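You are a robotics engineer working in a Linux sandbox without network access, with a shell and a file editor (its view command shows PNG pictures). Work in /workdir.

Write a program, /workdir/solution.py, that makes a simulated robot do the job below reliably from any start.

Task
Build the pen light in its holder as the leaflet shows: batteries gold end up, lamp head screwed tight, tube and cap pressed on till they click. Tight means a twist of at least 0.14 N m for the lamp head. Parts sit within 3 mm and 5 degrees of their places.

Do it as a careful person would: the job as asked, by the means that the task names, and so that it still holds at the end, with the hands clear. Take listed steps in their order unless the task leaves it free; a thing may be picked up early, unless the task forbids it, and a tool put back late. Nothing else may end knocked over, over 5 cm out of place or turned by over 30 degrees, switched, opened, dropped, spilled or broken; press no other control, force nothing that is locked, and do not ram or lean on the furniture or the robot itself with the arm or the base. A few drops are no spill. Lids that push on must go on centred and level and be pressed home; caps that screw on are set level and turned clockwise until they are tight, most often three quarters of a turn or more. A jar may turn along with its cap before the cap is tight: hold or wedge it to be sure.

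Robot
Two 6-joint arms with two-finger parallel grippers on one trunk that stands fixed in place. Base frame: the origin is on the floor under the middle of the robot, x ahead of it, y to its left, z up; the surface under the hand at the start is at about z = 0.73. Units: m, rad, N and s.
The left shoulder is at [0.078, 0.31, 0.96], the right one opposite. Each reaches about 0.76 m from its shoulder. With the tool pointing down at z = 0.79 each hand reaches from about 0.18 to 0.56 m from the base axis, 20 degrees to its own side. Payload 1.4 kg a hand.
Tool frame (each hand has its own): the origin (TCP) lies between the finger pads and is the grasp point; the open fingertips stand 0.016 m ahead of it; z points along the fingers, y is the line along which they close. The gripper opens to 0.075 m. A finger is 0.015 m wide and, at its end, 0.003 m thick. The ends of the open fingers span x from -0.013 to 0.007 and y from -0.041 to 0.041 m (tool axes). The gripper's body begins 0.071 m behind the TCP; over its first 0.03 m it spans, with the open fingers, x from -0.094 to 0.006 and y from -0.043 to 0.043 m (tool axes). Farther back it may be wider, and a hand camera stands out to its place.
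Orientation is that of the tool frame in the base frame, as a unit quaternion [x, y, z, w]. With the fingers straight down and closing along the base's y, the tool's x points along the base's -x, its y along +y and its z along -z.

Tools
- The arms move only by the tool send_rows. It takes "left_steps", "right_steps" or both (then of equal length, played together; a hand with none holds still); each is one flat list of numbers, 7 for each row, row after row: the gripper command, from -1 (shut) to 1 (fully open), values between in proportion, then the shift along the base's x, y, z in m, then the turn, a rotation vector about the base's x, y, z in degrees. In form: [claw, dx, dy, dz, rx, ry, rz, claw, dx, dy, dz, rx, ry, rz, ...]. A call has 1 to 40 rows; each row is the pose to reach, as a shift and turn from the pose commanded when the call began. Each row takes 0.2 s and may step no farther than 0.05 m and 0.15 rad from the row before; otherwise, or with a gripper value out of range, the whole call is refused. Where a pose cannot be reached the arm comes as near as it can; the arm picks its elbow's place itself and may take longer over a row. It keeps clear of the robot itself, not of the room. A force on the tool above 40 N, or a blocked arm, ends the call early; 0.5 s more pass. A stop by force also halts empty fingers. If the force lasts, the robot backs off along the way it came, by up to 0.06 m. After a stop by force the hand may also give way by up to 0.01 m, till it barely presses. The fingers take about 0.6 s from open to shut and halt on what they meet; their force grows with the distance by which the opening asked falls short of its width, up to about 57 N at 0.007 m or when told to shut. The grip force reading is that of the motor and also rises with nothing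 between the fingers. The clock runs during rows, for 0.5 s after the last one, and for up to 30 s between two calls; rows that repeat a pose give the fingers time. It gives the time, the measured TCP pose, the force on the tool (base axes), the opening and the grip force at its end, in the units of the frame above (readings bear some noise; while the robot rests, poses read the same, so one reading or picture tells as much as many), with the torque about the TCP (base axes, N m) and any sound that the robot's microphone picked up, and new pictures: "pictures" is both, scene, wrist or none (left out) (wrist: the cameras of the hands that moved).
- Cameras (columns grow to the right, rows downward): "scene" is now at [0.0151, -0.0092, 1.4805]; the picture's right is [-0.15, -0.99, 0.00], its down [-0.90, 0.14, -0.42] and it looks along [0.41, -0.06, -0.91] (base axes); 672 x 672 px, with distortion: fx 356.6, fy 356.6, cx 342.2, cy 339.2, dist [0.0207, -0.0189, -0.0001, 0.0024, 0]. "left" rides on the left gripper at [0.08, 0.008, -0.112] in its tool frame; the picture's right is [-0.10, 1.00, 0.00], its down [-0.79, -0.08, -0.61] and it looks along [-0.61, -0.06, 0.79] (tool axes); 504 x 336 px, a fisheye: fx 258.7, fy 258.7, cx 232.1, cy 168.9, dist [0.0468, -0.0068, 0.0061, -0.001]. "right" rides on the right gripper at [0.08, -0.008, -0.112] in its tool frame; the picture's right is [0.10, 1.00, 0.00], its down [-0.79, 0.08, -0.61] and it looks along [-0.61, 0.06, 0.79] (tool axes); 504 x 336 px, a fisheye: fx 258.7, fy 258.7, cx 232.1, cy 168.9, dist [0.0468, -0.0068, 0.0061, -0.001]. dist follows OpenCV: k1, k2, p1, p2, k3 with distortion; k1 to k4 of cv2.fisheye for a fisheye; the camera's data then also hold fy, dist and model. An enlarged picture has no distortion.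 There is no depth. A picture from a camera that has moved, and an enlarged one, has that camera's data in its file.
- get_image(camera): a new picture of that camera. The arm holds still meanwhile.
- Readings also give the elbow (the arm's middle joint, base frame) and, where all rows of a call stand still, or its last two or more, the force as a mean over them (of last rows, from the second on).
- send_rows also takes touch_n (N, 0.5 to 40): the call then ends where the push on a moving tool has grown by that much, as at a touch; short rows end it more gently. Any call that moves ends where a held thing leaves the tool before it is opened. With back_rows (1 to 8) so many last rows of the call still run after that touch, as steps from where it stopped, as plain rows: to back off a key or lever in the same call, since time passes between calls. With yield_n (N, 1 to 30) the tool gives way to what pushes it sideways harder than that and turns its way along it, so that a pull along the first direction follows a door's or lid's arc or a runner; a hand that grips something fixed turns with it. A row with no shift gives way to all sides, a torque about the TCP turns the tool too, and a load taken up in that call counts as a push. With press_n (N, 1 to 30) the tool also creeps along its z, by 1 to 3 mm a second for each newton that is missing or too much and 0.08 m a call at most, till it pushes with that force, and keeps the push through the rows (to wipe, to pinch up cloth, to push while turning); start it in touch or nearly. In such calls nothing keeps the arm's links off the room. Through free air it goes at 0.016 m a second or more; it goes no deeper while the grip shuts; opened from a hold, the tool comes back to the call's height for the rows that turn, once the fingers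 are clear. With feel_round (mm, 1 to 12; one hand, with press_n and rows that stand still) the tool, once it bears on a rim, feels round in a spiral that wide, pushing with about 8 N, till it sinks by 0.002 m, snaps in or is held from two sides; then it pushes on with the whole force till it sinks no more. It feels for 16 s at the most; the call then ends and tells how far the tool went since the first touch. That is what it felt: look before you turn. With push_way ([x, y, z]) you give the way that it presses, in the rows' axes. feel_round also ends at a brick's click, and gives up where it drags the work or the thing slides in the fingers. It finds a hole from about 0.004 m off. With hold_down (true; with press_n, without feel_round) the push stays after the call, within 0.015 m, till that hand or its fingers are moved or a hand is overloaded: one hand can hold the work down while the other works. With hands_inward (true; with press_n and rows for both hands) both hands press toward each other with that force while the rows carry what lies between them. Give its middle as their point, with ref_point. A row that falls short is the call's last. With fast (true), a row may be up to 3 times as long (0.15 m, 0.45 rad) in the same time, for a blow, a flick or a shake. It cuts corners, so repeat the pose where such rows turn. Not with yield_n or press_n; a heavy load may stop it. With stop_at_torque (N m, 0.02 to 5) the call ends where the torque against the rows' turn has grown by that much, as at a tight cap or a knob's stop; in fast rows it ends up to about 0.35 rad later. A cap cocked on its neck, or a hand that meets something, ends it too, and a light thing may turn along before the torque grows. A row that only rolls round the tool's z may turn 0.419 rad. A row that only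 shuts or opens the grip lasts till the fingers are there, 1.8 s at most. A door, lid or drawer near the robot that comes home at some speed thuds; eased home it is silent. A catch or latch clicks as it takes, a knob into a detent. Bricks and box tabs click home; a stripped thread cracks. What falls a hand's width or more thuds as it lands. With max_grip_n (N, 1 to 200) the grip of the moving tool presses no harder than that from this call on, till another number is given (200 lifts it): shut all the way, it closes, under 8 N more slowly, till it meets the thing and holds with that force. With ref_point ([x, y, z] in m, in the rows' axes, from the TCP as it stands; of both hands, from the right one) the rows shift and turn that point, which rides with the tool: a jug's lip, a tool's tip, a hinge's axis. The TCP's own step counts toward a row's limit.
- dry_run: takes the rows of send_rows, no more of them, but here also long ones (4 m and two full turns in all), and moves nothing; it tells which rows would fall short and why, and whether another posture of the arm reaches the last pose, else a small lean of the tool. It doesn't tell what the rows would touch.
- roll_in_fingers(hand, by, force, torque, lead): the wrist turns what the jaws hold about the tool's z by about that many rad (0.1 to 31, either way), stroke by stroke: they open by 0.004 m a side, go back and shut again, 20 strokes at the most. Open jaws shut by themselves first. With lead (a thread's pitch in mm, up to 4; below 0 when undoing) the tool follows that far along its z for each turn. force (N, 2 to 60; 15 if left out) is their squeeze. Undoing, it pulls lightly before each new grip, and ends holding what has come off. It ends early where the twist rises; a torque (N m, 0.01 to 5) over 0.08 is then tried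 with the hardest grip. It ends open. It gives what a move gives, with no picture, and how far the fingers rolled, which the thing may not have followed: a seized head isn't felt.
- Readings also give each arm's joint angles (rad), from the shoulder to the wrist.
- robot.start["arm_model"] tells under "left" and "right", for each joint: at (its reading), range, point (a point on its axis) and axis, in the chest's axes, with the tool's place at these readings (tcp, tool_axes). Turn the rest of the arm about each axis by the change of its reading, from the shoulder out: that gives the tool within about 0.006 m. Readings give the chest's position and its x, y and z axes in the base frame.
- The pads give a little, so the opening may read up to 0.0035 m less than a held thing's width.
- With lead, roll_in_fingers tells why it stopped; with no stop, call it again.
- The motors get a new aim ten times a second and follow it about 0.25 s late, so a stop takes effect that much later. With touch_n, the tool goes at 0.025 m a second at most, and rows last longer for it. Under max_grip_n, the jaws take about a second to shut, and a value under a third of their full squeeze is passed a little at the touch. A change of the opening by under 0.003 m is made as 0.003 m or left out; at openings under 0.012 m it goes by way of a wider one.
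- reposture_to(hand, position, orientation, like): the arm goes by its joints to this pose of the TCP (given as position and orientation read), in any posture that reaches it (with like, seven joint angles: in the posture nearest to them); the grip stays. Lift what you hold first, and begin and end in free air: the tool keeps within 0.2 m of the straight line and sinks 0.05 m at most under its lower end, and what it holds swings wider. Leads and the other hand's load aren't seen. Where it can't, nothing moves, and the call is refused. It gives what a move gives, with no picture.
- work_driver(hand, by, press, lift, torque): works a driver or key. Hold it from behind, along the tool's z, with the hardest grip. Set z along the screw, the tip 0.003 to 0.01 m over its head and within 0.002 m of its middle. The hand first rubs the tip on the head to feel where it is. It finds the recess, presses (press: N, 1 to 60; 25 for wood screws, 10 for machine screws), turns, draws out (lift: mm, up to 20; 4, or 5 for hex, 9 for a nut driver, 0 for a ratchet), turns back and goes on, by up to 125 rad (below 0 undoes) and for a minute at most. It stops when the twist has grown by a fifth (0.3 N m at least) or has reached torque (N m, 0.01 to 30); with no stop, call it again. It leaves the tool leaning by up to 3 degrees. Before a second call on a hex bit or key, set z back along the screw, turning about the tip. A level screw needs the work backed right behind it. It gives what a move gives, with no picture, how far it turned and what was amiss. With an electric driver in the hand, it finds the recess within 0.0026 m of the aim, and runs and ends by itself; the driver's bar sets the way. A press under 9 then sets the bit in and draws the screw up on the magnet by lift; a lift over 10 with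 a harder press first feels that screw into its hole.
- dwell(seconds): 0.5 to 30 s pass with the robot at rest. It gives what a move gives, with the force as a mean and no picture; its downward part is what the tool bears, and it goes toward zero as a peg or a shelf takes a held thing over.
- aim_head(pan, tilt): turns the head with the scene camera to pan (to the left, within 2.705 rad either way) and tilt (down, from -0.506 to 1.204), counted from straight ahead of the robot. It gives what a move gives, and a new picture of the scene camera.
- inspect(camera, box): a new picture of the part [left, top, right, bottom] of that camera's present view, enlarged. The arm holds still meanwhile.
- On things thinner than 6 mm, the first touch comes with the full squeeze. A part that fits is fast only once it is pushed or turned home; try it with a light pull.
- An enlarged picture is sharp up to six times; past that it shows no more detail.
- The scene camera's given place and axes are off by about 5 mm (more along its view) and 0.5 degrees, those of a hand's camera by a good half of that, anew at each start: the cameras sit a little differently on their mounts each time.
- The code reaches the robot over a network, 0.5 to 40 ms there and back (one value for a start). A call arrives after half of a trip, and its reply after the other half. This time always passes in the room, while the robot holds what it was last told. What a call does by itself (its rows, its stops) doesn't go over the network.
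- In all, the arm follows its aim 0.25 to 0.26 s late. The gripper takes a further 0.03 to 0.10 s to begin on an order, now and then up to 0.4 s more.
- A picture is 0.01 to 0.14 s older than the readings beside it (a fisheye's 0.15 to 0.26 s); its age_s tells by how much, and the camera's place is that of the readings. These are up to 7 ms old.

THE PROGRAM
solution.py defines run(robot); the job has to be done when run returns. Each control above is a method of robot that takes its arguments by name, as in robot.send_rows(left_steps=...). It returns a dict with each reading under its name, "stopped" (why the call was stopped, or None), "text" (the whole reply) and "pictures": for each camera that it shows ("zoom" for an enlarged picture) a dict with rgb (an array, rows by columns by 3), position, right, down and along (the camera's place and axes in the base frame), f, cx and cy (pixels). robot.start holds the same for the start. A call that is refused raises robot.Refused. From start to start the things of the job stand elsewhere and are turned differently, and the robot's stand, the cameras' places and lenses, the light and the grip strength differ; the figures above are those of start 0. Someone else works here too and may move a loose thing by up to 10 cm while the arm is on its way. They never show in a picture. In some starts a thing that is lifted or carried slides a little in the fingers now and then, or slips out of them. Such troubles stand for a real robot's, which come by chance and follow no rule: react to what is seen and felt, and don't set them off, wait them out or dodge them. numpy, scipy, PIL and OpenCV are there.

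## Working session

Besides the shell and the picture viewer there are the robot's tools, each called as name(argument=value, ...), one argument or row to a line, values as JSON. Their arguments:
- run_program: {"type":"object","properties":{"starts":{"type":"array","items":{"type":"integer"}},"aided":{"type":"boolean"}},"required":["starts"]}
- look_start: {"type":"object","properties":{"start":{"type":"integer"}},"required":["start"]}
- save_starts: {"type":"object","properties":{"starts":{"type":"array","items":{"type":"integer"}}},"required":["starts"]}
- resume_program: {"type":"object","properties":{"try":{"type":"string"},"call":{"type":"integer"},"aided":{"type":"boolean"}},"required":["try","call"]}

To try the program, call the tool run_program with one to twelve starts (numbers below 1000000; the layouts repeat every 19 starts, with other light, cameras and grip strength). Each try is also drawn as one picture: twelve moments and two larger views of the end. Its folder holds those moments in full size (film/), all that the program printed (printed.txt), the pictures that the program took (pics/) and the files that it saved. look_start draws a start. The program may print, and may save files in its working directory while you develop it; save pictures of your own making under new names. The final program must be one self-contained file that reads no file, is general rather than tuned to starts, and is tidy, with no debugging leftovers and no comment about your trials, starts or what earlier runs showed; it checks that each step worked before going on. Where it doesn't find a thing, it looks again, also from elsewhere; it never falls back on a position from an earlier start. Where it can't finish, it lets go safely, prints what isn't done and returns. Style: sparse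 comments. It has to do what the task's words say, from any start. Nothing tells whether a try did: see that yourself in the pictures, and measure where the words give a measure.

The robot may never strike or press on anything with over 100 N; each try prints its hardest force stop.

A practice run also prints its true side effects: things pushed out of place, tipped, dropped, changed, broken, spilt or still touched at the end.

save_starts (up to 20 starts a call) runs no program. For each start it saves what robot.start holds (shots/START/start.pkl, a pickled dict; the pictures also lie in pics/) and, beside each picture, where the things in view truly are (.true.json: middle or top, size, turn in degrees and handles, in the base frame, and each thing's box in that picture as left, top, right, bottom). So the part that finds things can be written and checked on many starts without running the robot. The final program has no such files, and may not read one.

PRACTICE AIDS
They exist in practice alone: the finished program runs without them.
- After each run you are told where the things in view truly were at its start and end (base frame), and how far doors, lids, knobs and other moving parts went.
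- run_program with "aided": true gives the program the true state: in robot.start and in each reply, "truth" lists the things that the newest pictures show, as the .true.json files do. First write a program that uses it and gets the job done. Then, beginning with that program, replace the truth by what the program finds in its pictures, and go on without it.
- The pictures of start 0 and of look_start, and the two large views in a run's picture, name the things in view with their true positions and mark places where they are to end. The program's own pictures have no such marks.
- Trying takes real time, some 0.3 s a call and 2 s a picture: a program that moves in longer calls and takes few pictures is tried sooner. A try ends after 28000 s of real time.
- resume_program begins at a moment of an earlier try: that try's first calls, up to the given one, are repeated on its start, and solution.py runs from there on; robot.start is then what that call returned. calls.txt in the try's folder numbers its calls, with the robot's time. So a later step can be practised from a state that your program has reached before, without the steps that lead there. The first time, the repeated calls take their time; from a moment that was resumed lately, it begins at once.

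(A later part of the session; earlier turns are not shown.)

```bash
cd /workdir && cat src/h_job.py
```

```text
# ---------------------------------------------------------------- handling parts

ENTERED = 0.003
TRIAL_TURNS = np.array([0, 2, 1, 3, 2, 0]) / 3
TRIAL_SHIFTS = [*np.zeros((3, 3)), *ring(0.0005, 0, count=3)]


def leaning(arm, T, degrees):
    """The pose leant toward the arm."""
    inward = unit((SHOULDER[arm.side] - T[:3, 3]) * [1, 1, 0])
    return moved(T, np.r_[0, 0, 0, np.radians(degrees) * np.cross(UP, inward)])


class Seat(namedtuple("Seat", "base mouth depth home turn", defaults=[0])):
    """mouth: the part's pose in its base as it starts in; depth: how far the hand sets it in; home: where it ends.

    turn: by up to how many degrees it is turned between tries, as a close fit binds in some places."""

    def approach(self, arm):
        """The motions from where the part is set to where it hovers, upright and leaning."""
        mouth = self.base.world @ self.mouth
        return raised(np.array([mouth, leaning(arm, mouth, 10)]), 0.025) @ inv(raised(mouth, -self.depth))


class Handler:
    """Takes parts, sets them in and puts them down."""

    def __init__(self, scene):
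        self.scene, self.planner = scene, Planner(scene)

    def lookout(self, arm, ahead=0.29, aside=0.385, tilt=45):
        """Joints at which the hand's camera faces the holder; by default, from out of the way."""
        holder = self.scene.loose(HOLDER)
        place = np.array([ahead, np.sign(SHOULDER[arm.side][1]) * aside, 0.99])
        way = (holder.middle if holder else BENCH_MIDDLE) - place
        return joints_for(arm.side, pose(place, tool_axes(np.degrees(np.arctan2(way[1], way[0])), tilt))) - arm.offset

    def travel(self, arm, goal):
        if (goal != arm.q).any():
            stops = self.planner.route(arm, goal)
            arm.sweep(*(q for q, before in zip(stops, [arm.q] + stops) if (q != before).any()))

    def draw_near(self, arm, point, sink=0.0):
        arm.set_jaws(OPEN)
        self.travel(arm, self.planner.vantage(arm, point, sink))

    def prepare(self):
        """Clears the view, and calibrates each hand's camera on its fingers and each arm on the bench."""
        scene = self.scene
        for arm in scene.arms:
            scene.confirm([arm.camera.view(apply(arm.hand.T, [0, 0, -0.015]), 0.07)], arm.fingers, need=0.3)
            arm.move(self.lookout(arm))
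        holder = self.locate(HOLDER)
        for arm in scene.arms:
            scene.confirm([arm.camera.view(holder.middle, 0.2)], list(scene.things))
        return holder

    def locate(self, kind):
        """A loose thing of that kind, looked for from other places too if need be."""
        scene = self.scene
        scene.take_stock()
        for arm, aside in [(arm, aside) for aside in (0.24, 0.42) for arm in scene.arms]:
            if not scene.loose(kind):
                self.travel(arm, self.lookout(arm, 0.42, aside, 10))
                scene.search(Survey(arm.camera.view(apply(arm.camera.world, UP), 1)))
                self.travel(arm, self.lookout(arm))
        if not scene.loose(kind):
            raise Setback(f"no {kind.name} is to be seen")
        return scene.loose(kind)

    def reach(self, part, plan):
        """Brings the open fingers round the part. Gives the pose that the hand was aimed at."""
        scene, arm = self.scene, plan.arm
        grasp = inv(part.world) @ plan.start @ plan.grasp
        arm.snapped = False
        arm.set_jaws(wide_enough(part.kind))
        self.travel(arm, arm.joints(raised(part.world @ grasp, HOVER)))
        landmarks = scene.family(part.parent) if part.kind is BATTERY and part.parent else part.lineage()[:2]
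        if not scene.see(arm.camera, landmarks):
            raise Setback(f"the {part.kind.name} is not where it was")
        self.planner.failures.append((arm, part.world @ grasp))
        arm.glide(raised(part.world @ grasp, 0.025))
        arm.glide(arm.over(part.world @ grasp, 0.007))
        if not scene.see(arm.camera, [part]):
            raise Setback(f"the {part.kind.name} is not between the fingers")
        goal = part.world @ grasp
        for _ in range(3):
            arm.trim(goal, PAD, 0.0012)
            arm.lower(apply(arm.hand.T, PAD)[2] - apply(goal, PAD)[2], within=0.002)
            note("grasp error", gap(arm.hand.T, goal))  #DBG
            miss = apply(arm.hand.T, PAD) - apply(goal, PAD)
            if miss[2] > -0.004:
                break
        if norm(miss) > 0.006:
            raise Setback(f"the fingers don't get round the {part.kind.name}")
        self.planner.failures.pop()
        return goal

    def return_to(self, part):
        """Brings open fingers round a part that is set in. Gives their arm."""
        plan = self.planner.in_place(part)
        self.reach(part, plan)
        return plan.arm

    def take(self, part, plan):
        scene, arm = self.scene, plan.arm
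        goal = self.reach(part, plan)
        arm.set_jaws(0, part.kind.squeeze)
        note("width", arm.width)  #DBG
        if not part.kind.radius < arm.width < 2 * part.kind.radius + 0.003:
            raise Setback(f"the fingers missed the {part.kind.name}")
        in_hand = inv(plan.grasp)
        part.T = moved(in_hand, gap(in_hand, inv(arm.hand.T) @ goal @ in_hand) * [1, 0, 1, 0, 1, 0])
        part.parent, arm.held = arm.hand, part
        scene.belief.reset(part, IN_HAND)
        arm.glide(raised(arm.hand.T, HOVER))
        self.check_hold(arm)
        note("in hand", gap(in_hand, part.T))  #DBG

    def check_hold(self, arm):
        scene, part = self.scene, arm.held
        view = scene.close_up(arm.camera, [part], 0.02)
        for doubt in (0.25, 25):
            scene.belief.loosen(part, doubt * IN_HAND)
            if scene.confirm([view], [part]):
                return
        raise Setback(f"the {part.kind.name} has shifted in the fingers")

    def put_down(self, arm, T):
        part = arm.held
        self.travel(arm, arm.joints(raised(T @ inv(part.T), HOVER)))
        with suppress(Setback):
            self.check_hold(arm)
        goal = T @ inv(part.T)
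        arm.glide(arm.over(goal, 0.009))
        arm.trim(goal, PAD, 0.005)
        arm.lower(arm.hand.T[2, 3] - goal[2, 3] - 0.004)
        arm.lower(arm.hand.T[2, 3] - goal[2, 3] + 0.002, force=1.5)
        arm.held = None
        part.attach(None)

    def withdraw(self):
        """Puts down what is still held, lets go, and takes the hands out of the way."""
        for arm in sorted(self.scene.arms, key=lambda arm: bool(arm.held)):
            if arm.held:
                self.lift(arm)
            if arm.held:
                self.put_down(arm, self.planner.berth_for_held(arm))
            if arm.opening == 0:
                arm.relax()
                arm.set_jaws(arm.width + 0.021)
            if norm(arm.q - self.lookout(arm)) > 0.3:
                self.lift(arm)
                self.travel(arm, self.lookout(arm))

    @contextmanager
    def attempt(self):
        """Steps that end with the hands empty and out of the way, whether or not they went well."""
        try:
            yield
            self.withdraw()
        except Setback as setback:
            print(f"Looking again: {setback}.")
            with suppress(Setback):
                self.withdraw()
            self.withdraw()

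    def lift(self, arm):
        with suppress(Setback):
            arm.glide(raised(arm.hand.T, HOVER))

    def fetch(self, part, seat):
        """Takes the part in a hold that suits the seat, if need be by way of the table. Gives the plan."""
        scene = self.scene
        for count in range(4):
            goals = raised(seat.base.world @ seat.mouth, -seat.depth) @ SPINS
            carry = self.planner.carrier(part, goals, seat, seat.turn)
            plan, bother = carry(part.world), 3 * (count + 1)
            detour = self.planner.detour(part, carry, plan.cost - bother) if plan.cost > bother + 1 else Plan()
            note("PLAN", part.kind.name, *[f"{p.arm.side} {p.cost:.1f} {np.degrees(np.arctan2(p.grasp[0, 2], -p.grasp[2, 2])):.0f} {mrad(p.goal[:3, 3])}" if p.arm else "-" for p in (plan, detour)])  #DBG
            if not detour.arm:
                break
            self.take(part, detour)
            self.put_down(detour.arm, detour.goal)
            self.withdraw()
            scene.forget(part)
            laid, part, plan = part, self.locate(part.kind), Plan()
            if part.reversible and not laid.reversible:
                part.choose_top(laid.world[:3, 2])
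        if not plan.arm:
            raise Setback(f"the {part.kind.name} can't be reached")
        self.take(part, plan)
        return plan

    def watch(self, arm, base, mouth):
        """Looks at the held part and its base from both hands. Gives the part's pose at the mouth."""
        scene, part = self.scene, arm.held
        views = [each.camera.view(apply(base.world, mouth[:3, 3]), 0.055 + part.kind.height / 2)
                 for each in (arm, arm.other)]
        for _ in range(2):
            if any(scene.confirm(some, [part], base.lineage()[:2]) for some in (views, views[:1], views[1:])):
                return inv(base.world @ mouth) @ part.world
            self.check_hold(arm)
        raise Setback(f"the {base.kind.name} is not seen under the {part.kind.name}")

    def set_in(self, part, seat):
        """Fetches the part and sets it into its seat. Gives the arm, its fingers still shut, and the part."""
        plan = self.fetch(part, seat)
        self.insert(plan, seat)
        part, plan.arm.held = plan.arm.held, None
        part.attach(seat.base)
        return plan.arm, part

    def insert(self, plan, seat):
        """Lowers the held part into its seat."""
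        arm, part, base = plan.arm, plan.arm.held, seat.base
        centred = pose(seat.mouth[:3, 3], base.world[:3, :3].T @ plan.goal[:3, :3])
        for count, (turn, shift) in enumerate(zip(TRIAL_TURNS, TRIAL_SHIFTS)):
            mouth = moved(centred @ spin(-turn * seat.turn), shift)
            self.travel(arm, arm.joints(arm.over(base.world @ mouth @ inv(part.T), 0.025)))
            if count == 0:
                self.draw_near(arm.other, apply(base.world, mouth[:3, 3]), 0.025 + seat.depth)
            self.line_up(arm, base, mouth)
            arm.lower((part.world - base.world @ mouth)[2, 3] + 0.006, force=1.5)
            depth = self.depth_in(arm, base, mouth)
            for _ in range(2):
                if ENTERED < depth < seat.depth - 0.009:
                    arm.slide(base.world @ raised(mouth, -seat.depth) @ inv(part.T))
                    depth = self.depth_in(arm, base, mouth)
            if depth > np.clip(seat.depth - 0.009, ENTERED, 0.01):
                return
            if seat.turn:
                self.peel_off(arm, base, mouth, depth)
            arm.glide(raised(arm.hand.T, 0.012))
        raise Setback(f"the {part.kind.name} doesn't go in")

    def peel_off(self, arm, base, mouth, depth):
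        """Tips the held part off the mouth: where it binds, a straight lift would take the pen along."""
        part = arm.held
        for degrees in (10, 6):
            arm.slide(raised(leaning(arm, part.world, degrees), max(depth, 0) + 0.004) @ inv(part.T))
            depth = self.depth_in(arm, base, mouth)
            if depth < -0.002 or part.world[:3, 2] @ base.world[:3, 2] < np.cos(np.radians(4)):
                break

    def line_up(self, arm, base, mouth):
        """Brings the held part just over its pose at the mouth."""
        part = arm.held
        self.scene.belief.loosen(part, IN_HAND / 4)
        for within in np.linspace(0.0004, 0.0008, 7):
            self.watch(arm, base, mouth)
            if arm.trim(base.world @ mouth @ inv(part.T), part.T[:3, 3], within):
                break
        arm.lower((part.world - base.world @ mouth)[2, 3] - 0.003)

    def depth_in(self, arm, base, mouth):
        """How deep the held part is both felt and seen to be in the mouth; 0 if it is beside it."""
        belief, felt = self.scene.belief, -(inv(base.world @ mouth) @ arm.held.world)[2, 3]
        belief.loosen(arm.hand, SLACK)
        belief.loosen(arm.held, IN_HAND / 4)
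        belief.loosen(base.lineage()[-2], IN_HOLDER)
        T = self.watch(arm, base, mouth)
        crossing = T[:3, 3] - T[:3, 2] * T[2, 3] / T[2, 2]
        note("depth", -T[2, 3], felt, crossing, T[:2, 2] / 1000 * 57.3)  #DBG
        return min(-T[2, 3], felt + 0.001) * (norm(crossing) < 0.004)


# ---------------------------------------------------------------- the job

STROKE, THREAD_PITCH = 78, 0.002
RUNNING_TORQUE, TIGHT_TORQUE = 0.15, 0.3
CATCH = 0.0014  # how far a catch holds its part up till it clicks
ON_CATCH = 0.1249 + CATCH / 2


def twist(arm, centre, degrees, step, squeeze, limit):
    """Turns clockwise, bearing down lightly. True if the torque has grown by the limit."""
    arm.set_jaws(0, squeeze)
    try:
        angles = np.linspace(0, -degrees, int(degrees / step) + 2)[1:]
        arm.turn(arm.hand.T, centre, angles, force=3, stop_at_torque=limit)
        return arm.reply[arm.side + "_ft_torque"][2] > limit + 0.03
    except Resistance:
        return True
    finally:
        note("twist", squeeze, arm.reply[arm.side + "_ft_torque"][2] + 1e-3 and f"{arm.reply[arm.side + '_ft_torque'][2]:.2f}", arm.width, apply(arm.hand.T, PAD) - centre)  #DBG
        arm.relax()


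def screw(handler, seat, part, arm):
    if arm:
        handler.withdraw()
    axis = seat.base.world @ seat.mouth
    home = raised(axis, -seat.home)
    part.T = raised(seat.mouth, min(part.T[2, 3], -seat.depth))
    handler.scene.belief.reset(part, spread([0.5, 0.5, 2], [1, 1, 0]))
    plan = handler.planner.carrier(part, home @ SPINS, sweep=STROKE)(home)
    if not plan.arm:
        raise Setback(f"there is no room to turn the {part.kind.name}")
    arm, centre = plan.arm, axis[:3, 3]
    start = handler.reach(part, plan._replace(start=part.world @ inv(home) @ plan.goal))
    snug = False
    for _ in range(22):
        if snug and any(twist(arm, centre, degrees, 0.5, 35, TIGHT_TORQUE) for degrees in range(2, 9)):
            return
        snug = not snug and twist(arm, centre, STROKE, 2.5, 20, RUNNING_TORQUE)
        sink = np.clip(part.T[2, 3] + seat.home, 0, THREAD_PITCH * STROKE / 360)
        part.T, start = raised(part.T, -sink), raised(start, -sink)
        arm.set_jaws(wide_enough(part.kind))
        arm.turn(start, centre, np.linspace(np.degrees(gap(start, arm.hand.T)[5]), 3, 22)[1:])
        arm.glide(start)
    raise Setback(f"the {part.kind.name} doesn't come tight")


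def bear_on(seat, part, arm, forces):
    return arm.push(part.world[:3, 3], max(part.T[2, 3] - seat.mouth[2, 3] + seat.home, 0), forces)


def rest(handler, seat, part, arm):
    if arm:
        bear_on(seat, part, arm, [3])


def press(handler, seat, part, arm):
    arm = arm or handler.return_to(part)
    arm.set_jaws(0, 40)
    if not bear_on(seat, part, arm, range(10, 35, 4)):
        raise Setback(f"the {part.kind.name} doesn't click")


def let_sink(handler, seat, part, arm):
    """Lets go, and feels whether the part has slid down. Where it binds, turns it a little either way."""
    if part.T[2, 3] < seat.mouth[2, 3] - seat.home + 0.003:
        return
    arm = arm or handler.return_to(part)
    for share in (0.5, -1, 1.2, -1.4):
        arm.relax()
        arm.set_jaws(wide_enough(part.kind))
        arm.set_jaws(0, part.kind.squeeze)
        note("sink", arm.width)  #DBG
        if abs(arm.width - 2 * part.kind.radius) > 0.003:
            return
        arm.turn(arm.hand.T, seat.base.world[:3, 3], np.linspace(0, share * seat.turn, 8)[1:])
    raise Setback(f"the {part.kind.name} doesn't slide down")


def install(handler, kind, seat, fasten=None, part=None):
    """Sets a part in and fastens it. After a setback it goes on from what is seen."""
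    scene, home = handler.scene, raised(seat.mouth, -seat.home)
    built, fast = set(scene.family(seat.base.lineage()[-1])) - {part}, not fasten
    within = 0.003 if kind.shape.opaque else 0.005  # a clear part's depth is told by its click
    for _ in range(7):
        with handler.attempt():
            arm = None
            if not part or part.T[2, 3] > seat.mouth[2, 3] - ENTERED:
                arm, part = handler.set_in(part or handler.locate(kind), seat)
            if fasten:
                fasten(handler, seat, part, arm)
            part.T, fast = home, True
        handled = [thing for thing in scene.things if thing.kind is kind and thing not in built]
        for thing in handled:
            scene.forget(thing.lineage()[-1] if thing.loose else thing)
        laid_down = handled and all(thing.loose for thing in handled)
        part = None if laid_down else scene.seated(kind, seat.base, home, seat.home - seat.depth)
        if part and fast and norm(gap(home, part.T)[:3]) < within and part.T[2, 2] > np.cos(np.radians(5)):
            part.T = home
            scene.belief.reset(part, spread(0.3, [0.4, 0.4, 0]))
            return part
    raise Setback(f"the {kind.name} could not be fitted")


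def cap_height(handler, cap):
    """How high the cap stands over the lamp head, whose edges are plainer than the tube's."""
    scene, (_, _, head, grip, _) = handler.scene, cap.lineage()
    for arm in scene.arms:
        handler.draw_near(arm, cap.middle)
    scene.belief.loosen(cap, spread(1.5, [1, 1, 0]))
    seen = all(scene.see(arm.camera, [head, grip], [cap]) for arm in scene.arms)
    note("GAUGE", (inv(head.world) @ cap.world)[:3, 3])  #DBG
    scene.belief.loosen(cap, spread(0.5, 0))
    seen &= scene.confirm([scene.close_up(arm.camera, [part], 0.01) for arm in scene.arms for part in (head, cap)],
                          [head], [cap])
    note("GAUGE", (inv(head.world) @ cap.world)[:3, 3], truth(handler, "tube", "cap"))  #DBG
    handler.withdraw()
    if not seen:
        raise Setback(f"the {cap.kind.name} is not seen well")
    return (inv(head.world) @ cap.world)[2, 3]


def fit_tube(handler, seat):
    """The tube's ends look alike, but only one has the catch for the cap: laid on that one, it stands higher."""
    scene, tube, enough = handler.scene, None, ON_CATCH
    for _ in range(6):
        tube = install(handler, TUBE, seat, part=tube)
        cap = install(handler, CAP, Seat(tube, TUBE_TOP, 0.011, 0.011), rest)
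        on_tube, height = cap.T, None
        with handler.attempt():
            height = cap_height(handler, cap)
            handler.take(cap, handler.planner.in_place(cap))
        scene.forget(cap)
        note("GAUGE", truth(handler, "tube", "cap"))  #DBG
        if height is None or scene.seated(CAP, tube, on_tube):
            continue
        if height > enough:
            return install(handler, TUBE, seat, press, tube)
        enough = min(enough, height + CATCH / 2)
        tube.choose_top(-UP)
    raise Setback(f"neither end of the {TUBE.name} takes the {CAP.name}")


def run(robot):
    handler = Handler(Scene(robot))
    to_do = [BATTERY] * len(CHAMBERS) + [HEAD, TUBE, LINER, CAP]

    def done(part):
        note(truth(handler, "tube", "liner", "cap"))  #DBG
        to_do.remove(part.kind)
        return part

    try:
        grip = handler.scene.family(handler.prepare())[1]
        for chamber in CHAMBERS:
            done(install(handler, BATTERY, Seat(grip, chamber, 0.019, 0.04)))
        head = done(install(handler, HEAD, Seat(grip, pose(), 0.006, 0.012), screw))
        tube = done(fit_tube(handler, Seat(head, pose(0.0315 * UP), 0.007, 0.0075)))
        done(install(handler, LINER, Seat(tube, TUBE_TOP, 0.07, 0.104, turn=22), let_sink))
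        done(install(handler, CAP, Seat(tube, TUBE_TOP, 0.011, 0.012), press))
        print("The pen light is built.")
    except Setback as setback:
        with suppress(Setback):
            handler.withdraw()
        print(f"Stopped: {setback}. Not fitted: {', '.join(kind.name for kind in to_do)}.")
```

```bash
cd /workdir && cat src/f_scene.py && cat dev/exp19.py dev/hooks.py && cat dev/u
```

```text
# ---------------------------------------------------------------- finding things

BENCH = np.array([[0.21, -0.66], [0.9, 0.66]])
BENCH_MIDDLE = np.array([0.5, 0, TABLE])
CELL = 0.006
ON_TABLE = spread([4, 4, 0.1], [0.2, 0.2, 6])
IN_HAND = spread([2, 0.3, 2], [0.7, 2.5, 0.7])
IN_HOLDER = spread([0.7, 0.7, 0.1], [0.5, 0.5, 1])


def within_reach(point):
    near = min(norm((point - shoulder)[:2]) for shoulder in SHOULDER.values()) < 0.76
    return near and (point[:2] > BENCH[0] - 0.07).all() and (point[:2] < BENCH[1]).all()


def grown(mask, pixels):
    return cv2.dilate(np.uint8(mask > 0), np.ones((2 * pixels + 1, 2 * pixels + 1))) > 0


class Survey:
    """A picture of the bench, split by how its colours differ from the table's."""

    def __init__(self, view, table=None):
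        spots = view.project(np.mgrid[0.25:0.7:20j, -0.4:0.4:30j, TABLE:1].reshape(3, 1, -1).T)
        self.view, self.table = view, np.median(view.sample(view.rgb, spots), 0) if table is None else table
        logs = np.log((view.rgb + 6) / (self.table + 6))
        red, blue, light = logs[..., 0] - logs[..., 1], logs[..., 2] - logs[..., 1], logs.mean(2)
        masks = {"pink": (red > 0.25) & (blue > 0.12),
                 "dark": ((light < -0.9) | (light < -0.5) & (blue > 0.03)) & (np.abs(red) < 0.25),
                 "glass": (blue > 0.15) & (blue < 0.5) & (red < -0.04) & (red > -0.25) & (light > -0.6),
                 "green": (red < -0.1) & (blue < 0),
                 "gold": blue - red < -0.3,
                 "wood": (red + 0.1 * light > 0.05) & (blue < -0.05),
                 "other": (blue > 0.14) | (red < -0.12) | (light < -1)}
        self.masks = {name: ~grown(~grown(mask, 1), 1) for name, mask in masks.items()}
        patches = ndimage.label(self.masks["wood"] | grown(self.masks["green"], 2))[0]
        self.masks["block"] = np.isin(patches, patches[self.masks["green"]])

    def stamp(self, body, family):
        """Weights that favour the colour on a body and its absence round it, and their corner."""
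        marks = self.view.draw([body] + family)
        around = grown(marks, 3)
        left, top, wide, high = cv2.boundingRect(np.uint8(around))
        inside, around = (mask[top:top + high, left:left + wide] for mask in (marks == 1, around))
        rim = around & ~inside
        return inside / max(inside.sum(), 1) - rim / max(rim.sum(), 1), left, top

    def patches(self, colour, known):
        return np.where(grown(self.view.draw(known), 1), 0.4, self.masks[colour]).astype(np.float32)

    def likeness(self, body, family, patches):
        stamp, left, top = self.stamp(body, family)
        return (stamp * patches[top:top + stamp.shape[0], left:left + stamp.shape[1]]).sum()

    def share(self, colour, points):
        """How many of the points show the colour, from 0 to 1."""
        return self.view.sample(np.uint8(self.masks[colour]), self.view.project(points[None])).mean()

    def candidates(self, body, family, patches):
        """Poses on the table whose silhouettes match the patches, best first."""
        view, found = self.view, []
        _, _, stats, middles = cv2.connectedComponentsWithStats(np.uint8(patches == 1))
        for (x, y, wide, high, area), middle in zip(stats[1:], middles[1:]):
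            if area < 10 or not within_reach(view.on_level([middle[0], y + high], TABLE)):
                continue
            for T in body.kind.resting_poses(10):
                body.T = pose(TABLE * UP) @ T
                level = body.middle[2]
                body.nudge(view.on_level(middle, level) - body.middle)
                stamp, left, top = self.stamp(body, family)
                if not 0 < 0.15 * (stamp > 0).sum() < area:
                    break
                anchor = np.clip(np.round(middle).astype(int) - [left, top], 0, np.array(stamp.shape[::-1]) - 1)
                margin = max(stamp.shape)
                x0, y0, x1, y1 = (max(edge - out, 0) for out in (margin, margin // 4) for edge in (x, y))
                match = cv2.filter2D(patches[y0:y + high + margin, x0:x + wide + margin], -1, stamp,
                                     anchor=anchor.tolist())
                window = match[y1 - y0:y - y0 + high + margin // 4, x1 - x0:x - x0 + wide + margin // 4]
                _, score, _, best = cv2.minMaxLoc(window)
                body.nudge(view.on_level(np.add(best, [x1, y1]), level) - body.middle)
                if score > 0.3 and within_reach(body.middle):
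                    found.append((score, body.T))
        return [T for _, T in sorted(found, key=lambda pair: -pair[0])]

    def obstacles(self, known, hands):
        """For cells over the bench, the distance to whatever else may be standing on it."""
        view = self.view
        unknown = ~(grown(view.draw(known), 3) | grown(view.draw(hands), 25))
        low, tall = (ndimage.binary_opening(mask & unknown, iterations=2)
                     for mask in (self.masks["wood"] | self.masks["other"], self.masks["other"]))
        low = ndimage.binary_closing(low, iterations=6)
        cells = np.moveaxis(np.mgrid[BENCH[0, 0]:BENCH[1, 0]:CELL, BENCH[0, 1]:BENCH[1, 1]:CELL, 0:1], 0, -1)[:, :, 0]
        layers = []
        for height in np.arange(0, 0.3, CELL):
            mask = low if height < 0.065 else tall
            layers.append(view.sample(mask.astype(np.uint8), view.project(cells + (TABLE + height) * UP)) > 0)
        filled = np.logical_and.accumulate(np.stack(layers, -1), -1)
        return ndimage.distance_transform_edt(~filled) * CELL - CELL / 2


class Scene:
    """What is known of the bench, kept up to date by pictures."""

    def __init__(self, robot):
        self.belief, self.arms = Belief(), []
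        self.arms += [Arm(robot, side, self.belief, self.arms) for side in SIDES]
        self.camera = Camera(robot, "scene", robot.aim_head(pan=0, tilt=0.95)["pictures"]["scene"])
        self.belief.reset(self.camera, spread(3.5, 0.35))
        self.things = []
        self.distances = None

    @property
    def hands(self):
        return [body for arm in self.arms for body in [arm.hand] + arm.fingers]

    def add(self, body, cov):
        self.things.append(body)
        self.belief.reset(body, cov)
        return body

    def forget(self, body):
        for thing in self.family(body):
            self.things.remove(thing)
            self.belief.drop(thing)

    def family(self, body):
        return [thing for thing in self.things if body in thing.lineage()]

    def loose(self, kind):
        """A thing of that kind that isn't built in, or None."""
        return next((thing for thing in self.things if thing.kind is kind and thing.loose), None)

    def tally(self, views, bodies):
        """How many points of the bodies' outlines the views confirm, and of how many."""
        lines = [Outline(view, body, self.things + self.hands) for view in views for body in bodies]
        return sum(line.support() * len(line) for line in lines), max(sum(map(len, lines)), 20)

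    def match(self, views, *groups):
        bodies = sum(groups, [])
        fit = self.belief.fit(bodies + [view.camera for view in views], self.things + self.hands)
        for view in views:
            for group in groups:
                fit.search(view, group)
        fit.refine(views, bodies)
        return fit

    def confirm(self, views, *groups, need=0.55):
        """Learns from the views if they show each group of bodies about where it is expected."""
        belief = self.belief
        links = [link for body in sum(groups, [view.camera for view in views]) for link in body.lineage()]
        shaky = [(arm.hand, spread(0.3, 0.07)) for arm in self.arms if arm.hand in links]
        shaky += [(arm.held, IN_HAND / 50) for arm in self.arms if arm.held in links]
        settled, best = belief.cov, None
        for doubt in (1, 200):
            belief.cov = settled.copy()
            for body, cov in shaky:
                belief.loosen(body, doubt * cov)
            fit = self.match(views, *groups)
            support = min(np.divide(*self.tally(views, group)) for group in groups)
            if support >= need:
                best, need = (fit, fit.away(), belief.cov), support + 0.06
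            fit.undo()
            if support > 0.85 or not shaky:
                break
        belief.cov = settled
        if best:
            fit, change, belief.cov = best
            fit.shift(change)
            belief.absorb(fit)
        return best is not None

    def close_up(self, camera, bodies, margin=0.025):
        points = np.concatenate([apply(body.world, body.shape.corners) for body in bodies])
        middle = (points.min(0) + points.max(0)) / 2
        return camera.view(middle, norm(points - middle).max() + margin)

    def see(self, camera, *groups, need=0.55):
        return self.confirm([self.close_up(camera, sum(groups, []))], *groups, need=need)

    def find(self, survey, kind):
        """Looks closer at the likeliest places of a thing, and adds it where it fits best."""
        known = self.things + self.hands
        body = self.add(Part(kind, pose()), ON_TABLE)
        family = [self.add(Part(GRIP, NECK, body), IN_HOLDER)] if kind is HOLDER else []
        candidates = survey.candidates(body, family, survey.patches(kind.colour, known))
        for _ in range(7):
            if not candidates:
                break
            middles = np.array([Body(body.shape, T).middle for T in candidates])
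            spots = survey.view.on_level(survey.view.project(middles), TABLE)
            near, tilts = norm(spots - spots[0]) < 0.04, np.round([T[2, 2] for T in candidates], 1)
            close = Survey(survey.view.camera.view(middles[0], 0.16), survey.table)
            patches, tried = close.patches(kind.colour, known), []
            for k in np.concatenate([np.flatnonzero(near & (tilts == tilt))[:8] for tilt in set(tilts)]):
                body.T = candidates[k]
                fit = self.match([close.view], [body] + family)
                seen, count = self.tally([close.view], [body] + family)
                tried.append((k, 2 * seen - count, count, close.likeness(body, family, patches), body.T[2, 2]))
                fit.undo()
            ks, edges, counts, likeness, upright = np.transpose(tried)
            best = np.argmax(edges / counts.max() + 2 * likeness + 0.15 * upright)
            body.T = candidates[int(ks[best])]
            note("try", kind.name, body.middle, *[f"{u:.0f}:{e / c:.2f}/{l:.2f}" for u in set(upright.round()) for _, e, c, l, _ in [max((t for t in tried if round(t[4]) == u), key=lambda t: t[1] / counts.max() + 2 * t[3])]])  #DBG
            if likeness[best] > 0.4 and self.confirm([close.view], [body] + family):
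                for slot in SLOTS * (kind is BLOCK):
                    if close.share("green", apply(body.T @ slot, ring(0.002, 0.014))) > 0.3:
                        self.add(Part(BATTERY, slot, body), spread([0.4, 0.4, 0.1], 1.5))
                note("found", kind.name, body.middle, round(np.degrees(np.arccos(np.clip(body.T[2, 2], -1, 1)))), len(self.family(body)))  #DBG
                return
            candidates = [T for T, done in zip(candidates, near) if not done]
        self.forget(body)

    def search(self, survey):
        """Looks for whatever isn't accounted for."""
        for kind in (LINER, HOLDER, BLOCK, HEAD, TUBE, CAP, BATTERY):
            if sum(thing.kind is kind for thing in self.things) < (len(CHAMBERS) if kind is BATTERY else 1):
                self.find(survey, kind)

    def take_stock(self):
        """Looks over the bench, and finds anew what is no longer where it was."""
        survey = Survey(self.camera.view(BENCH_MIDDLE, 0.56))
        for thing in [thing for thing in self.things if not thing.parent and thing.kind is not HOLDER]:
            family = self.family(thing)
            others = [other for other in self.things + self.hands if other not in family]
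            if survey.likeness(thing, family[1:], survey.patches(thing.kind.colour, others)) < 0.3:
                self.forget(thing)
        self.search(survey)
        self.distances = survey.obstacles(self.things, self.hands)

    def seated(self, kind, base, T, way=0.0):
        """Adds the part of that kind if it is seen on the base, near the pose T or up to that way over it."""
        stack = base.lineage()
        self.belief.loosen(stack[-2], IN_HOLDER)
        if kind is BATTERY:
            view = self.close_up(self.camera, stack)
            part = self.add(Part(kind, T, base), spread(0.5, 1))
            self.confirm([view], stack)
            note("gold", [round(Survey(view, TABLE_COLOUR).share("gold", apply(base.world @ raised(c, -.04), ring(0.0035, kind.height))), 2) for c in CHAMBERS])  #DBG
            there = Survey(view, TABLE_COLOUR).share("gold", apply(part.world, ring(0.0035, kind.height))) > 0.4
        else:
            part = self.add(Part(kind, T, base), spread([1, 1, max(600 * way, 4)], [2, 2, 0]))
            cameras = [arm.camera for arm in self.arms] + [self.camera]
            there = sum(self.see(camera, stack, [part], need=0.5) for camera in cameras) >= 2
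        note("seated", there, part.T[:3, 3], part.T[:2, 2] / 1000 * 57.3)  #DBG
        if not there:
            self.forget(part)
        return part if there else None

def run(robot):
    robot=_Robot(robot)
    try:
        H=Handler(Scene(robot)); grip=H.scene.family(H.prepare())[1]; ok=False
        for _ in range(5):
            with H.attempt():
                H.fetch(H.locate(HEAD),Seat(grip, pose(), 0.006, 0.012)); ok=True
            if ok: break
            if H.scene.loose(HEAD): H.scene.forget(H.scene.loose(HEAD))
            for t in [t for t in H.scene.things if t.kind is HEAD]: H.scene.forget(t)
    except Exception: _print(_tb.format_exc()[-400:])

# ======== development hooks
import time as _time, traceback as _tb, pickle as _pk
from PIL import Image as _Image
_S = dict(n=0, t=0, truth={}, job=None, said=set())
def _fmt(x):
    if isinstance(x, np.ndarray):
        k = np.array([1e3] * 3 + [57.3] * 3)[:len(x)]
        return "[" + " ".join(f"{v:.1f}" for v in x * k) + "]"
    if isinstance(x, float) and abs(x) < 0.099 and x: return f"{x * 1e3:.1f}mm"
    if isinstance(x, float): return f"{x:.2f}"
    return str(x)
def note(*a): print(f"{_S['t']:.0f}s", *map(_fmt, a))
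def mrad(q): return str(np.round(np.array(q) * 1e3).astype(int).tolist())
def truth(job, *names):
    r = job.scene.camera.robot
    if 'truth' not in r.start: return ''
    r.get_image(camera='scene'); t = _S['truth']; t = t['things'] if isinstance(t, dict) else t; out = 'TRUE'
    for n in names:
        c = [x for x in t if x['name'].endswith(n)]
        if c: x = max(c, key=lambda x: x['centre'][2]); out += f" {n[-4:]} {mrad(x['centre'])} y{x['yaw']:.0f} t{x['tilt']}"
    return out
def _overlay(view, bodies, occ):
    im = np.clip(view.rgb, 0, 255).astype(np.uint8).copy()
    for b in bodies:
        o = Outline(view, b, occ)
        if not len(o): continue
        off, cl = o.offsets(1.5)
        for u, f, c in zip(o.pixels, off, cl):
            cv2.circle(im, tuple(np.round(u * 8).astype(int).tolist()), 9, (0, 255, 0) if abs(f) < 1.5 and c > .15 else (255, 0, 0), -1, cv2.LINE_AA, 3)
    return im[::-1, ::-1] if view.camera.world[2, 1] > 0 else im
_confirm = Scene.confirm
def _c(self, views, *groups, **k):
    view = views[0]; b = groups[-1][0]; before = inv(view.camera.world) @ b.world; snap = {'n': 0}
    def shot():
        snap['im'] = np.hstack([cv2.resize(np.ascontiguousarray(_overlay(v, sum(groups, []), self.things + self.hands)), (view.size, view.size)) for v in views]); snap['t'] = [self.tally([v], g) for v in views for g in groups]
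        snap['d'] = view.camera.world[:3, :3] @ gap(before, inv(view.camera.world) @ b.world)[:3]
    def match(v, *g):
        f = Scene.match(self, v, *g); shot(); snap['n'] += 1
        return f
    self.match = match
    try: ok = _confirm(self, views, *groups, **k)
    finally: del self.match
    if ok: shot()
    _S['n'] += 1; a = groups[0][0]
    _Image.fromarray(snap['im']).save(f"v{_S['n']:03}.jpg", quality=88)
    note(f"   v{_S['n']} {''.join(v.camera.name[0] for v in views)} {a.kind.name[-4:] if a.kind else ''}", *[f"{a / n:.2f}/{n}" for a, n in snap['t']], snap['d'], '*' * (snap['n'] - 1), "" if ok else "REJECTED")
    return ok
Scene.confirm = _c
class _Robot:
    def __init__(s, r): s.r = r; s.start = r.start; s.Refused = r.Refused; _pk.dump(dict(r.start), open('replies.pkl', 'wb'))
    def __getattr__(s, name):
        def call(**k):
            r = getattr(s.r, name)(**k); _S['t'] = r.get('time', _S['t'])
            _pk.dump((name, k, {**r, 'pictures': {c: {**p, 'rgb': None} for c, p in r.get('pictures', {}).items()}}), open('replies.pkl', 'ab'))
            if r.get('truth'): _S['truth'] = r['truth']
            if name not in ('inspect', 'aim_head', 'get_image'):
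                ex = [l for l in r['text'].split('\n') if l and not l.startswith(('left_', 'left joints', 'right_', 'right joints', 'chest', 'head', 'time', 'stops so'))]
                ex = [l for l in ex if l not in _S.setdefault('said', set()) or 'heard' in l or 'stopped' in l]; _S['said'].update(ex)
                if ex: note('TEXT', ' | '.join(ex)[:300])
            return r
        return call
_run = run
_print = print
def print(*a, **k):
    _print(*a, **k)
    if 'file' not in k: note('PRINT', *a)
def run(robot):
    t = _time.process_time()
    try: _run(_Robot(robot))
    except Exception: print(_tb.format_exc()[-900:])
    note('cpu', int(_time.process_time() - t))
_STATES = {}
def _restore(robot):
    import io, base64, zlib
    class U(_pk.Unpickler):
        def persistent_load(s, k): return robot if k == 'robot' else eval(k)
    t = min(_STATES, key=lambda t: abs(t - robot.start['time']))
    scene, base = U(io.BytesIO(zlib.decompress(base64.b64decode(_STATES[t])))).load()
    return Handler(scene), base
#!/bin/bash
# u RUN : only the unusual lines of the story
/workdir/dev/s $1 | sed -E 's/ !v[0-9]+l !v[0-9]+r !v[0-9]+s NOT\[0.0 0.0 101.0\]/ off/; s/ w[0-9.]+//g; s/ok\[[-0-9.]+ [-0-9.]+ /ok[/g; s/ H[0-9.]+ H/ H/' | grep -vE " bat .*: m[0-9]+ m[0-9]+( d[0-9.()]+){1,2} g[^ ]* $" | sed -E 's/ m[0-9]( |$)/\1/g; s/ m[0-9]( |$)/\1/g' | tr -d '\n' | sed -E 's/ +/ /g; s/([0-9]{3}_start)/\n\1/g'; echo
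```

```bash
cd /workdir && ls runs | tail -12 && for r in runs/062_*; do echo == $r; grep -v "^$" $r/printed.txt | cut -c1-170 | head -50; done
```

```text
059_start11
060_start11
061_start20
061_start21
061_start26
061_start28
061_start33
061_start35
062_start14
062_start33
062_start52
062_start71
== runs/062_start14
== runs/062_start33
Looking again: the fingers missed the lamp head.
Looking again: the lamp head can't be reached.
Looking again: the lamp head can't be reached.
Looking again: the lamp head can't be reached.
Looking again: the lamp head can't be reached.
== runs/062_start52
Looking again: the fingers don't get round the lamp head.
Looking again: the fingers missed the lamp head.
Looking again: the lamp head can't be reached.
Looking again: the lamp head can't be reached.
Looking again: the lamp head can't be reached.
== runs/062_start71
```

```bash
cd /workdir && ls runs/062_start33 && cat dev/t dev/g && for s in 14 33 52 71; do echo == $s; dev/t $s 0 90 | grep -v "try \|found" | cut -c1-150 | head -40; done
```

```text
calls.txt
film
film.png
log.txt
pics
printed.txt
replies.pkl
solution.py
v001.jpg
v002.jpg
v003.jpg
v004.jpg
v005.jpg
v006.jpg
v007.jpg
v008.jpg
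v009.jpg
v010.jpg
v011.jpg
v012.jpg
v013.jpg
v014.jpg
v015.jpg
v016.jpg
#!/bin/bash
# t START t0 t1 : compact log
d=$(ls -d /workdir/runs/*_start$1 | tail -1)
awk -v a=$2 -v b=$3 '{t=$1+0} t>=a && t<=b' $d/log.txt | grep -v "stops so far: [0-9]*$" | cut -c1-110 | sed 's/  */ /g; s/above//; s/ lean//; s/mm//g; s/miss //' | paste -sd'|' | sed -E 's/\|([0-9]+s) v/\n\1 v/g; s/\|[0-9]+s/ |/g; s/  +/ /g'
#!/bin/bash
# g START PATTERN : grep newest log compactly
d=$(ls -d /workdir/runs/*_start$1 | tail -1)
grep -E "${2:-pen |depth|PRINT|PLAN|pressed|REJ}" $d/log.txt | cut -c1-130 | sed 's/  */ /g; s/mm//g; s/ -\?0\.0\]/]/'
== 14
1s v1 l 0.97/142 [-5.8 3.9 -1.3] 
11s v9 l iner 0.93/1073 [4.4 -4.1 2.0] 
11s v10 r iner 0.79/1197 [12.9 -0.2 10.1] * | PLAN lamp head right 10.3 60 [529, -47, 815] right 6.5 58 [320, 200, 730]
33s v11 r head 0.85/113 [5.0 -1.1 -1.6] * 
41s v12 r head 0.86/118 [0.4 4.2 1.6] | [-0.6 2.9] -0.6 0.70 | [0.1 -1.7] 2.0 0.20 | [-0.7 -1.0] 19.3 0.40 | [0.8 -1.7] -12.8 0.10 | grasp error [3.2 
== 33
1s v1 l 0.95/144 [-1.0 -4.0 0.6] 
11s v9 l iner 0.94/1045 [-6.5 3.1 2.6] 
11s v10 r iner 0.86/1196 [-2.4 9.8 6.6] | PLAN lamp head right 14.1 62 [546, -54, 815] right 9.8 60 [360, -382, 749]
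34s v11 r head 0.83/116 [-2.6 -0.4 0.7] * 
== 52
1s v1 l 0.96/142 [2.6 -0.1 -5.7] 
10s v9 l iner 0.93/1066 [2.4 -4.5 4.1] 
10s v10 r iner 0.85/1200 [10.8 0.7 8.4] * | PLAN lamp head right 12.1 60 [534, -49, 815] right 7.9 58 [360, 240, 730]
33s v11 r head 0.77/115 [-0.4 -2.9 -1.8] * 
41s v12 r head 0.76/118 [2.2 -1.3 1.3] * | [1.2 -2.2] -2.0 0.90 | [1.0 -1.1] -5.5 0.30 | [1.2 -0.2] 5.8 0.50 | [-3.2 -1.2] 32.9 0.70 | grasp error [1.
== 71
1s v1 l 0.97/144 [-1.7 -1.2 0.6] 
11s v9 l iner 0.96/1046 [-6.9 -10.7 3.9] 
11s v10 r iner 0.80/1197 [3.3 0.8 6.3] * | PLAN lamp head right 13.6 62 [540, -43, 815] right 9.4 60 [369, -95, 749]
32s v11 r head 0.81/116 [1.9 -6.1 2.9] * 
36s v12 r head 0.91/118 [1.4 -1.5 1.1] | [0.6 -0.9] 11.1 0.30 | grasp error [1.4 -0.4 2.9 0.2 -0.1 -0.9] | width 28.1
47s v13 r head 0.82/114 [-0.5 -0.2 -0.1] * | in hand [0.0 0.0 -0.8 0.0 0.6 0.0]
```

```bash
cd /workdir && for s in 14 33 52 71; do echo == $s; grep -v "try \|found\|stops so far" runs/062_start$s/log.txt | sed -n '10,48p' | cut -c1-120; done
```

```text
== 14
11s    v10 r iner 0.79/1197 [12.9 -0.2 10.1] * 
11s PLAN lamp head right 10.3 60 [529, -47, 815] right 6.5 58 [320, 200, 730]
33s    v11 r head 0.85/113 [5.0 -1.1 -1.6] * 
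41s    v12 r head 0.86/118 [0.4 4.2 1.6]  
41s   miss [-0.6 2.9] above -0.6mm lean 0.70
48s   miss [0.1 -1.7] above 2.0mm lean 0.20
57s   miss [-0.7 -1.0] above 19.3mm lean 0.40
65s   miss [0.8 -1.7] above -12.8mm lean 0.10
79s grasp error [3.2 -0.3 8.1 0.3 -0.9 0.1]
79s   miss [1.0 -1.0] above -8.2mm lean 0.30
85s   miss [0.1 -0.2] above 1.8mm lean 0.30
85s grasp error [-0.3 -0.3 -1.8 -0.1 0.3 0.0]
88s width 27.9mm
93s    v13 r head 0.75/112 [0.9 0.6 0.9] * 
93s in hand [0.6 0.1 0.8 -0.0 1.3 0.0]
102s    v14 r head 0.79/112 [0.0 0.0 0.0] * 
104s   miss [-2.9 -2.5] above 11.6mm lean 0.30
122s    v15 s head 0.68/133 [1.0 0.7 0.2]  
122s PLAN lamp head right 0.0 34 [529, -47, 815] -
137s    v16 r head 0.75/121 [-4.5 1.3 4.2] * 
142s    v17 r head 0.77/115 [-0.9 -0.6 0.3] * 
142s   miss [-3.0 -1.6] above 11.2mm lean 0.30
146s   miss [-0.4 1.1] above 9.4mm lean 0.80
149s grasp error [-0.2 1.3 0.9 0.7 -0.5 1.0]
152s width 36.8mm
157s    v18 r head 0.75/87 [-0.7 -0.9 0.6] * 
157s in hand [-1.5 0.2 -1.4 -0.4 -1.4 0.2]
164s    v19 r head 0.79/87 [0.0 0.2 -0.1] * 
166s   miss [-1.1 -0.1] above 11.0mm lean 0.40
== 33
11s    v10 r iner 0.86/1196 [-2.4 9.8 6.6]  
11s PLAN lamp head right 14.1 62 [546, -54, 815] right 9.8 60 [360, -382, 749]
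34s    v11 r head 0.83/116 [-2.6 -0.4 0.7] * 
38s    v12 r head 0.78/113 [1.3 -2.7 0.9] * 
38s   miss [-0.4 -1.8] above 13.1mm lean 0.30
42s   miss [1.5 -0.5] above 5.1mm lean 0.60
46s   miss [0.7 0.4] above 5.8mm lean 0.50
48s grasp error [2.4 1.2 1.9 0.5 -0.3 -1.9]
52s width 0.00
52s PRINT Looking again: the fingers missed the lamp head.
70s    v13 s head 0.92/124 [0.8 -0.3 0.1]  
70s PLAN lamp head - -
70s PRINT Looking again: the lamp head can't be reached.
70s    v14 s head 0.90/125 [0.5 -0.4 0.1]  
70s PLAN lamp head - -
70s PRINT Looking again: the lamp head can't be reached.
70s    v15 s head 0.88/125 [0.4 -0.3 0.1]  
70s PLAN lamp head - -
70s PRINT Looking again: the lamp head can't be reached.
70s    v16 s head 0.88/125 [0.5 -0.4 0.1]  
70s PLAN lamp head - -
70s PRINT Looking again: the lamp head can't be reached.
== 52
10s    v10 r iner 0.85/1200 [10.8 0.7 8.4] * 
10s PLAN lamp head right 12.1 60 [534, -49, 815] right 7.9 58 [360, 240, 730]
33s    v11 r head 0.77/115 [-0.4 -2.9 -1.8] * 
41s    v12 r head 0.76/118 [2.2 -1.3 1.3] * 
41s   miss [1.2 -2.2] above -2.0mm lean 0.90
48s   miss [1.0 -1.1] above -5.5mm lean 0.30
56s   miss [1.2 -0.2] above 5.8mm lean 0.50
60s   miss [-3.2 -1.2] above 32.9mm lean 0.70
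64s grasp error [1.2 1.8 6.7 0.0 -0.2 0.1]
64s   miss [-0.6 1.2] above -6.8mm lean 0.50
68s   miss [-4.1 0.3] above 21.4mm lean 1.00
77s   miss [-0.4 1.6] above -0.2mm lean 0.10
83s   miss [-2.1 -0.4] above 31.7mm lean 0.20
90s grasp error [-0.0 0.2 7.0 0.0 0.0 0.0]
90s   miss [-1.9 -0.5] above -7.0mm lean 0.70
98s   miss [-1.3 -1.5] above 12.4mm lean 0.60
102s   miss [-0.5 -0.2] above 14.0mm lean 0.30
107s grasp error [3.7 1.3 10.4 0.5 -0.9 0.2]
107s PRINT Looking again: the fingers don't get round the lamp head.
118s    v13 s head 0.88/124 [0.4 -1.3 0.0]  
118s PLAN lamp head right 17.2 62 [534, -48, 815] right 12.8 58 [360, 240, 730]
135s    v14 r head 0.84/114 [-0.4 0.4 -1.2] * 
142s    v15 r head 0.75/118 [-0.2 2.4 0.1] * 
142s   miss [-0.9 2.5] above -2.2mm lean 0.60
150s   miss [0.0 -2.2] above -23.1mm lean 0.40
158s   miss [0.3 -0.6] above 6.0mm lean 0.20
162s grasp error [0.9 -0.4 2.2 0.1 -0.2 -0.1]
165s width 0.00
165s PRINT Looking again: the fingers missed the lamp head.
179s    v16 s head 0.86/125 [1.1 -0.4 0.1]  
179s PLAN lamp head - -
179s PRINT Looking again: the lamp head can't be reached.
179s    v17 s head 0.86/125 [1.2 -0.3 0.1]  
179s PLAN lamp head - -
179s PRINT Looking again: the lamp head can't be reached.
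179s    v18 s head 0.86/125 [1.2 -0.3 0.1]  
179s PLAN lamp head - -
179s PRINT Looking again: the lamp head can't be reached.
== 71
11s    v10 r iner 0.80/1197 [3.3 0.8 6.3] * 
11s PLAN lamp head right 13.6 62 [540, -43, 815] right 9.4 60 [369, -95, 749]
32s    v11 r head 0.81/116 [1.9 -6.1 2.9] * 
36s    v12 r head 0.91/118 [1.4 -1.5 1.1]  
36s   miss [0.6 -0.9] above 11.1mm lean 0.30
40s grasp error [1.4 -0.4 2.9 0.2 -0.1 -0.9]
43s width 28.1mm
47s    v13 r head 0.82/114 [-0.5 -0.2 -0.1] * 
47s in hand [0.0 0.0 -0.8 0.0 0.6 0.0]
57s    v14 r head 0.93/115 [-0.7 -0.3 -0.4] * 
59s   miss [-4.8 -7.0] above 9.7mm lean 1.80
63s   miss [-0.3 -1.8] above 7.9mm lean 0.70
82s    v15 s head 0.93/116 [1.5 3.1 -0.1]  
82s PLAN lamp head right 0.0 70 [540, -44, 815] -
93s    v16 r head 0.78/103 [-5.1 1.1 -1.6] * 
96s    v17 r head 0.76/103 [0.1 0.2 -0.6] * 
96s   miss [-3.6 -3.2] above 8.6mm lean 0.60
100s   miss [-0.2 0.5] above 10.1mm lean 1.00
104s grasp error [-0.5 0.1 -1.2 0.7 -0.3 0.4]
106s width 37.1mm
109s    v18 r head 0.87/83 [0.5 -0.3 1.2]  
109s in hand [0.4 0.0 -2.0 -0.0 -2.0 0.1]
119s    v19 r head 0.92/84 [-0.0 -0.0 0.3]  
122s   miss [-0.6 -0.3] above 6.4mm lean 0.40
```

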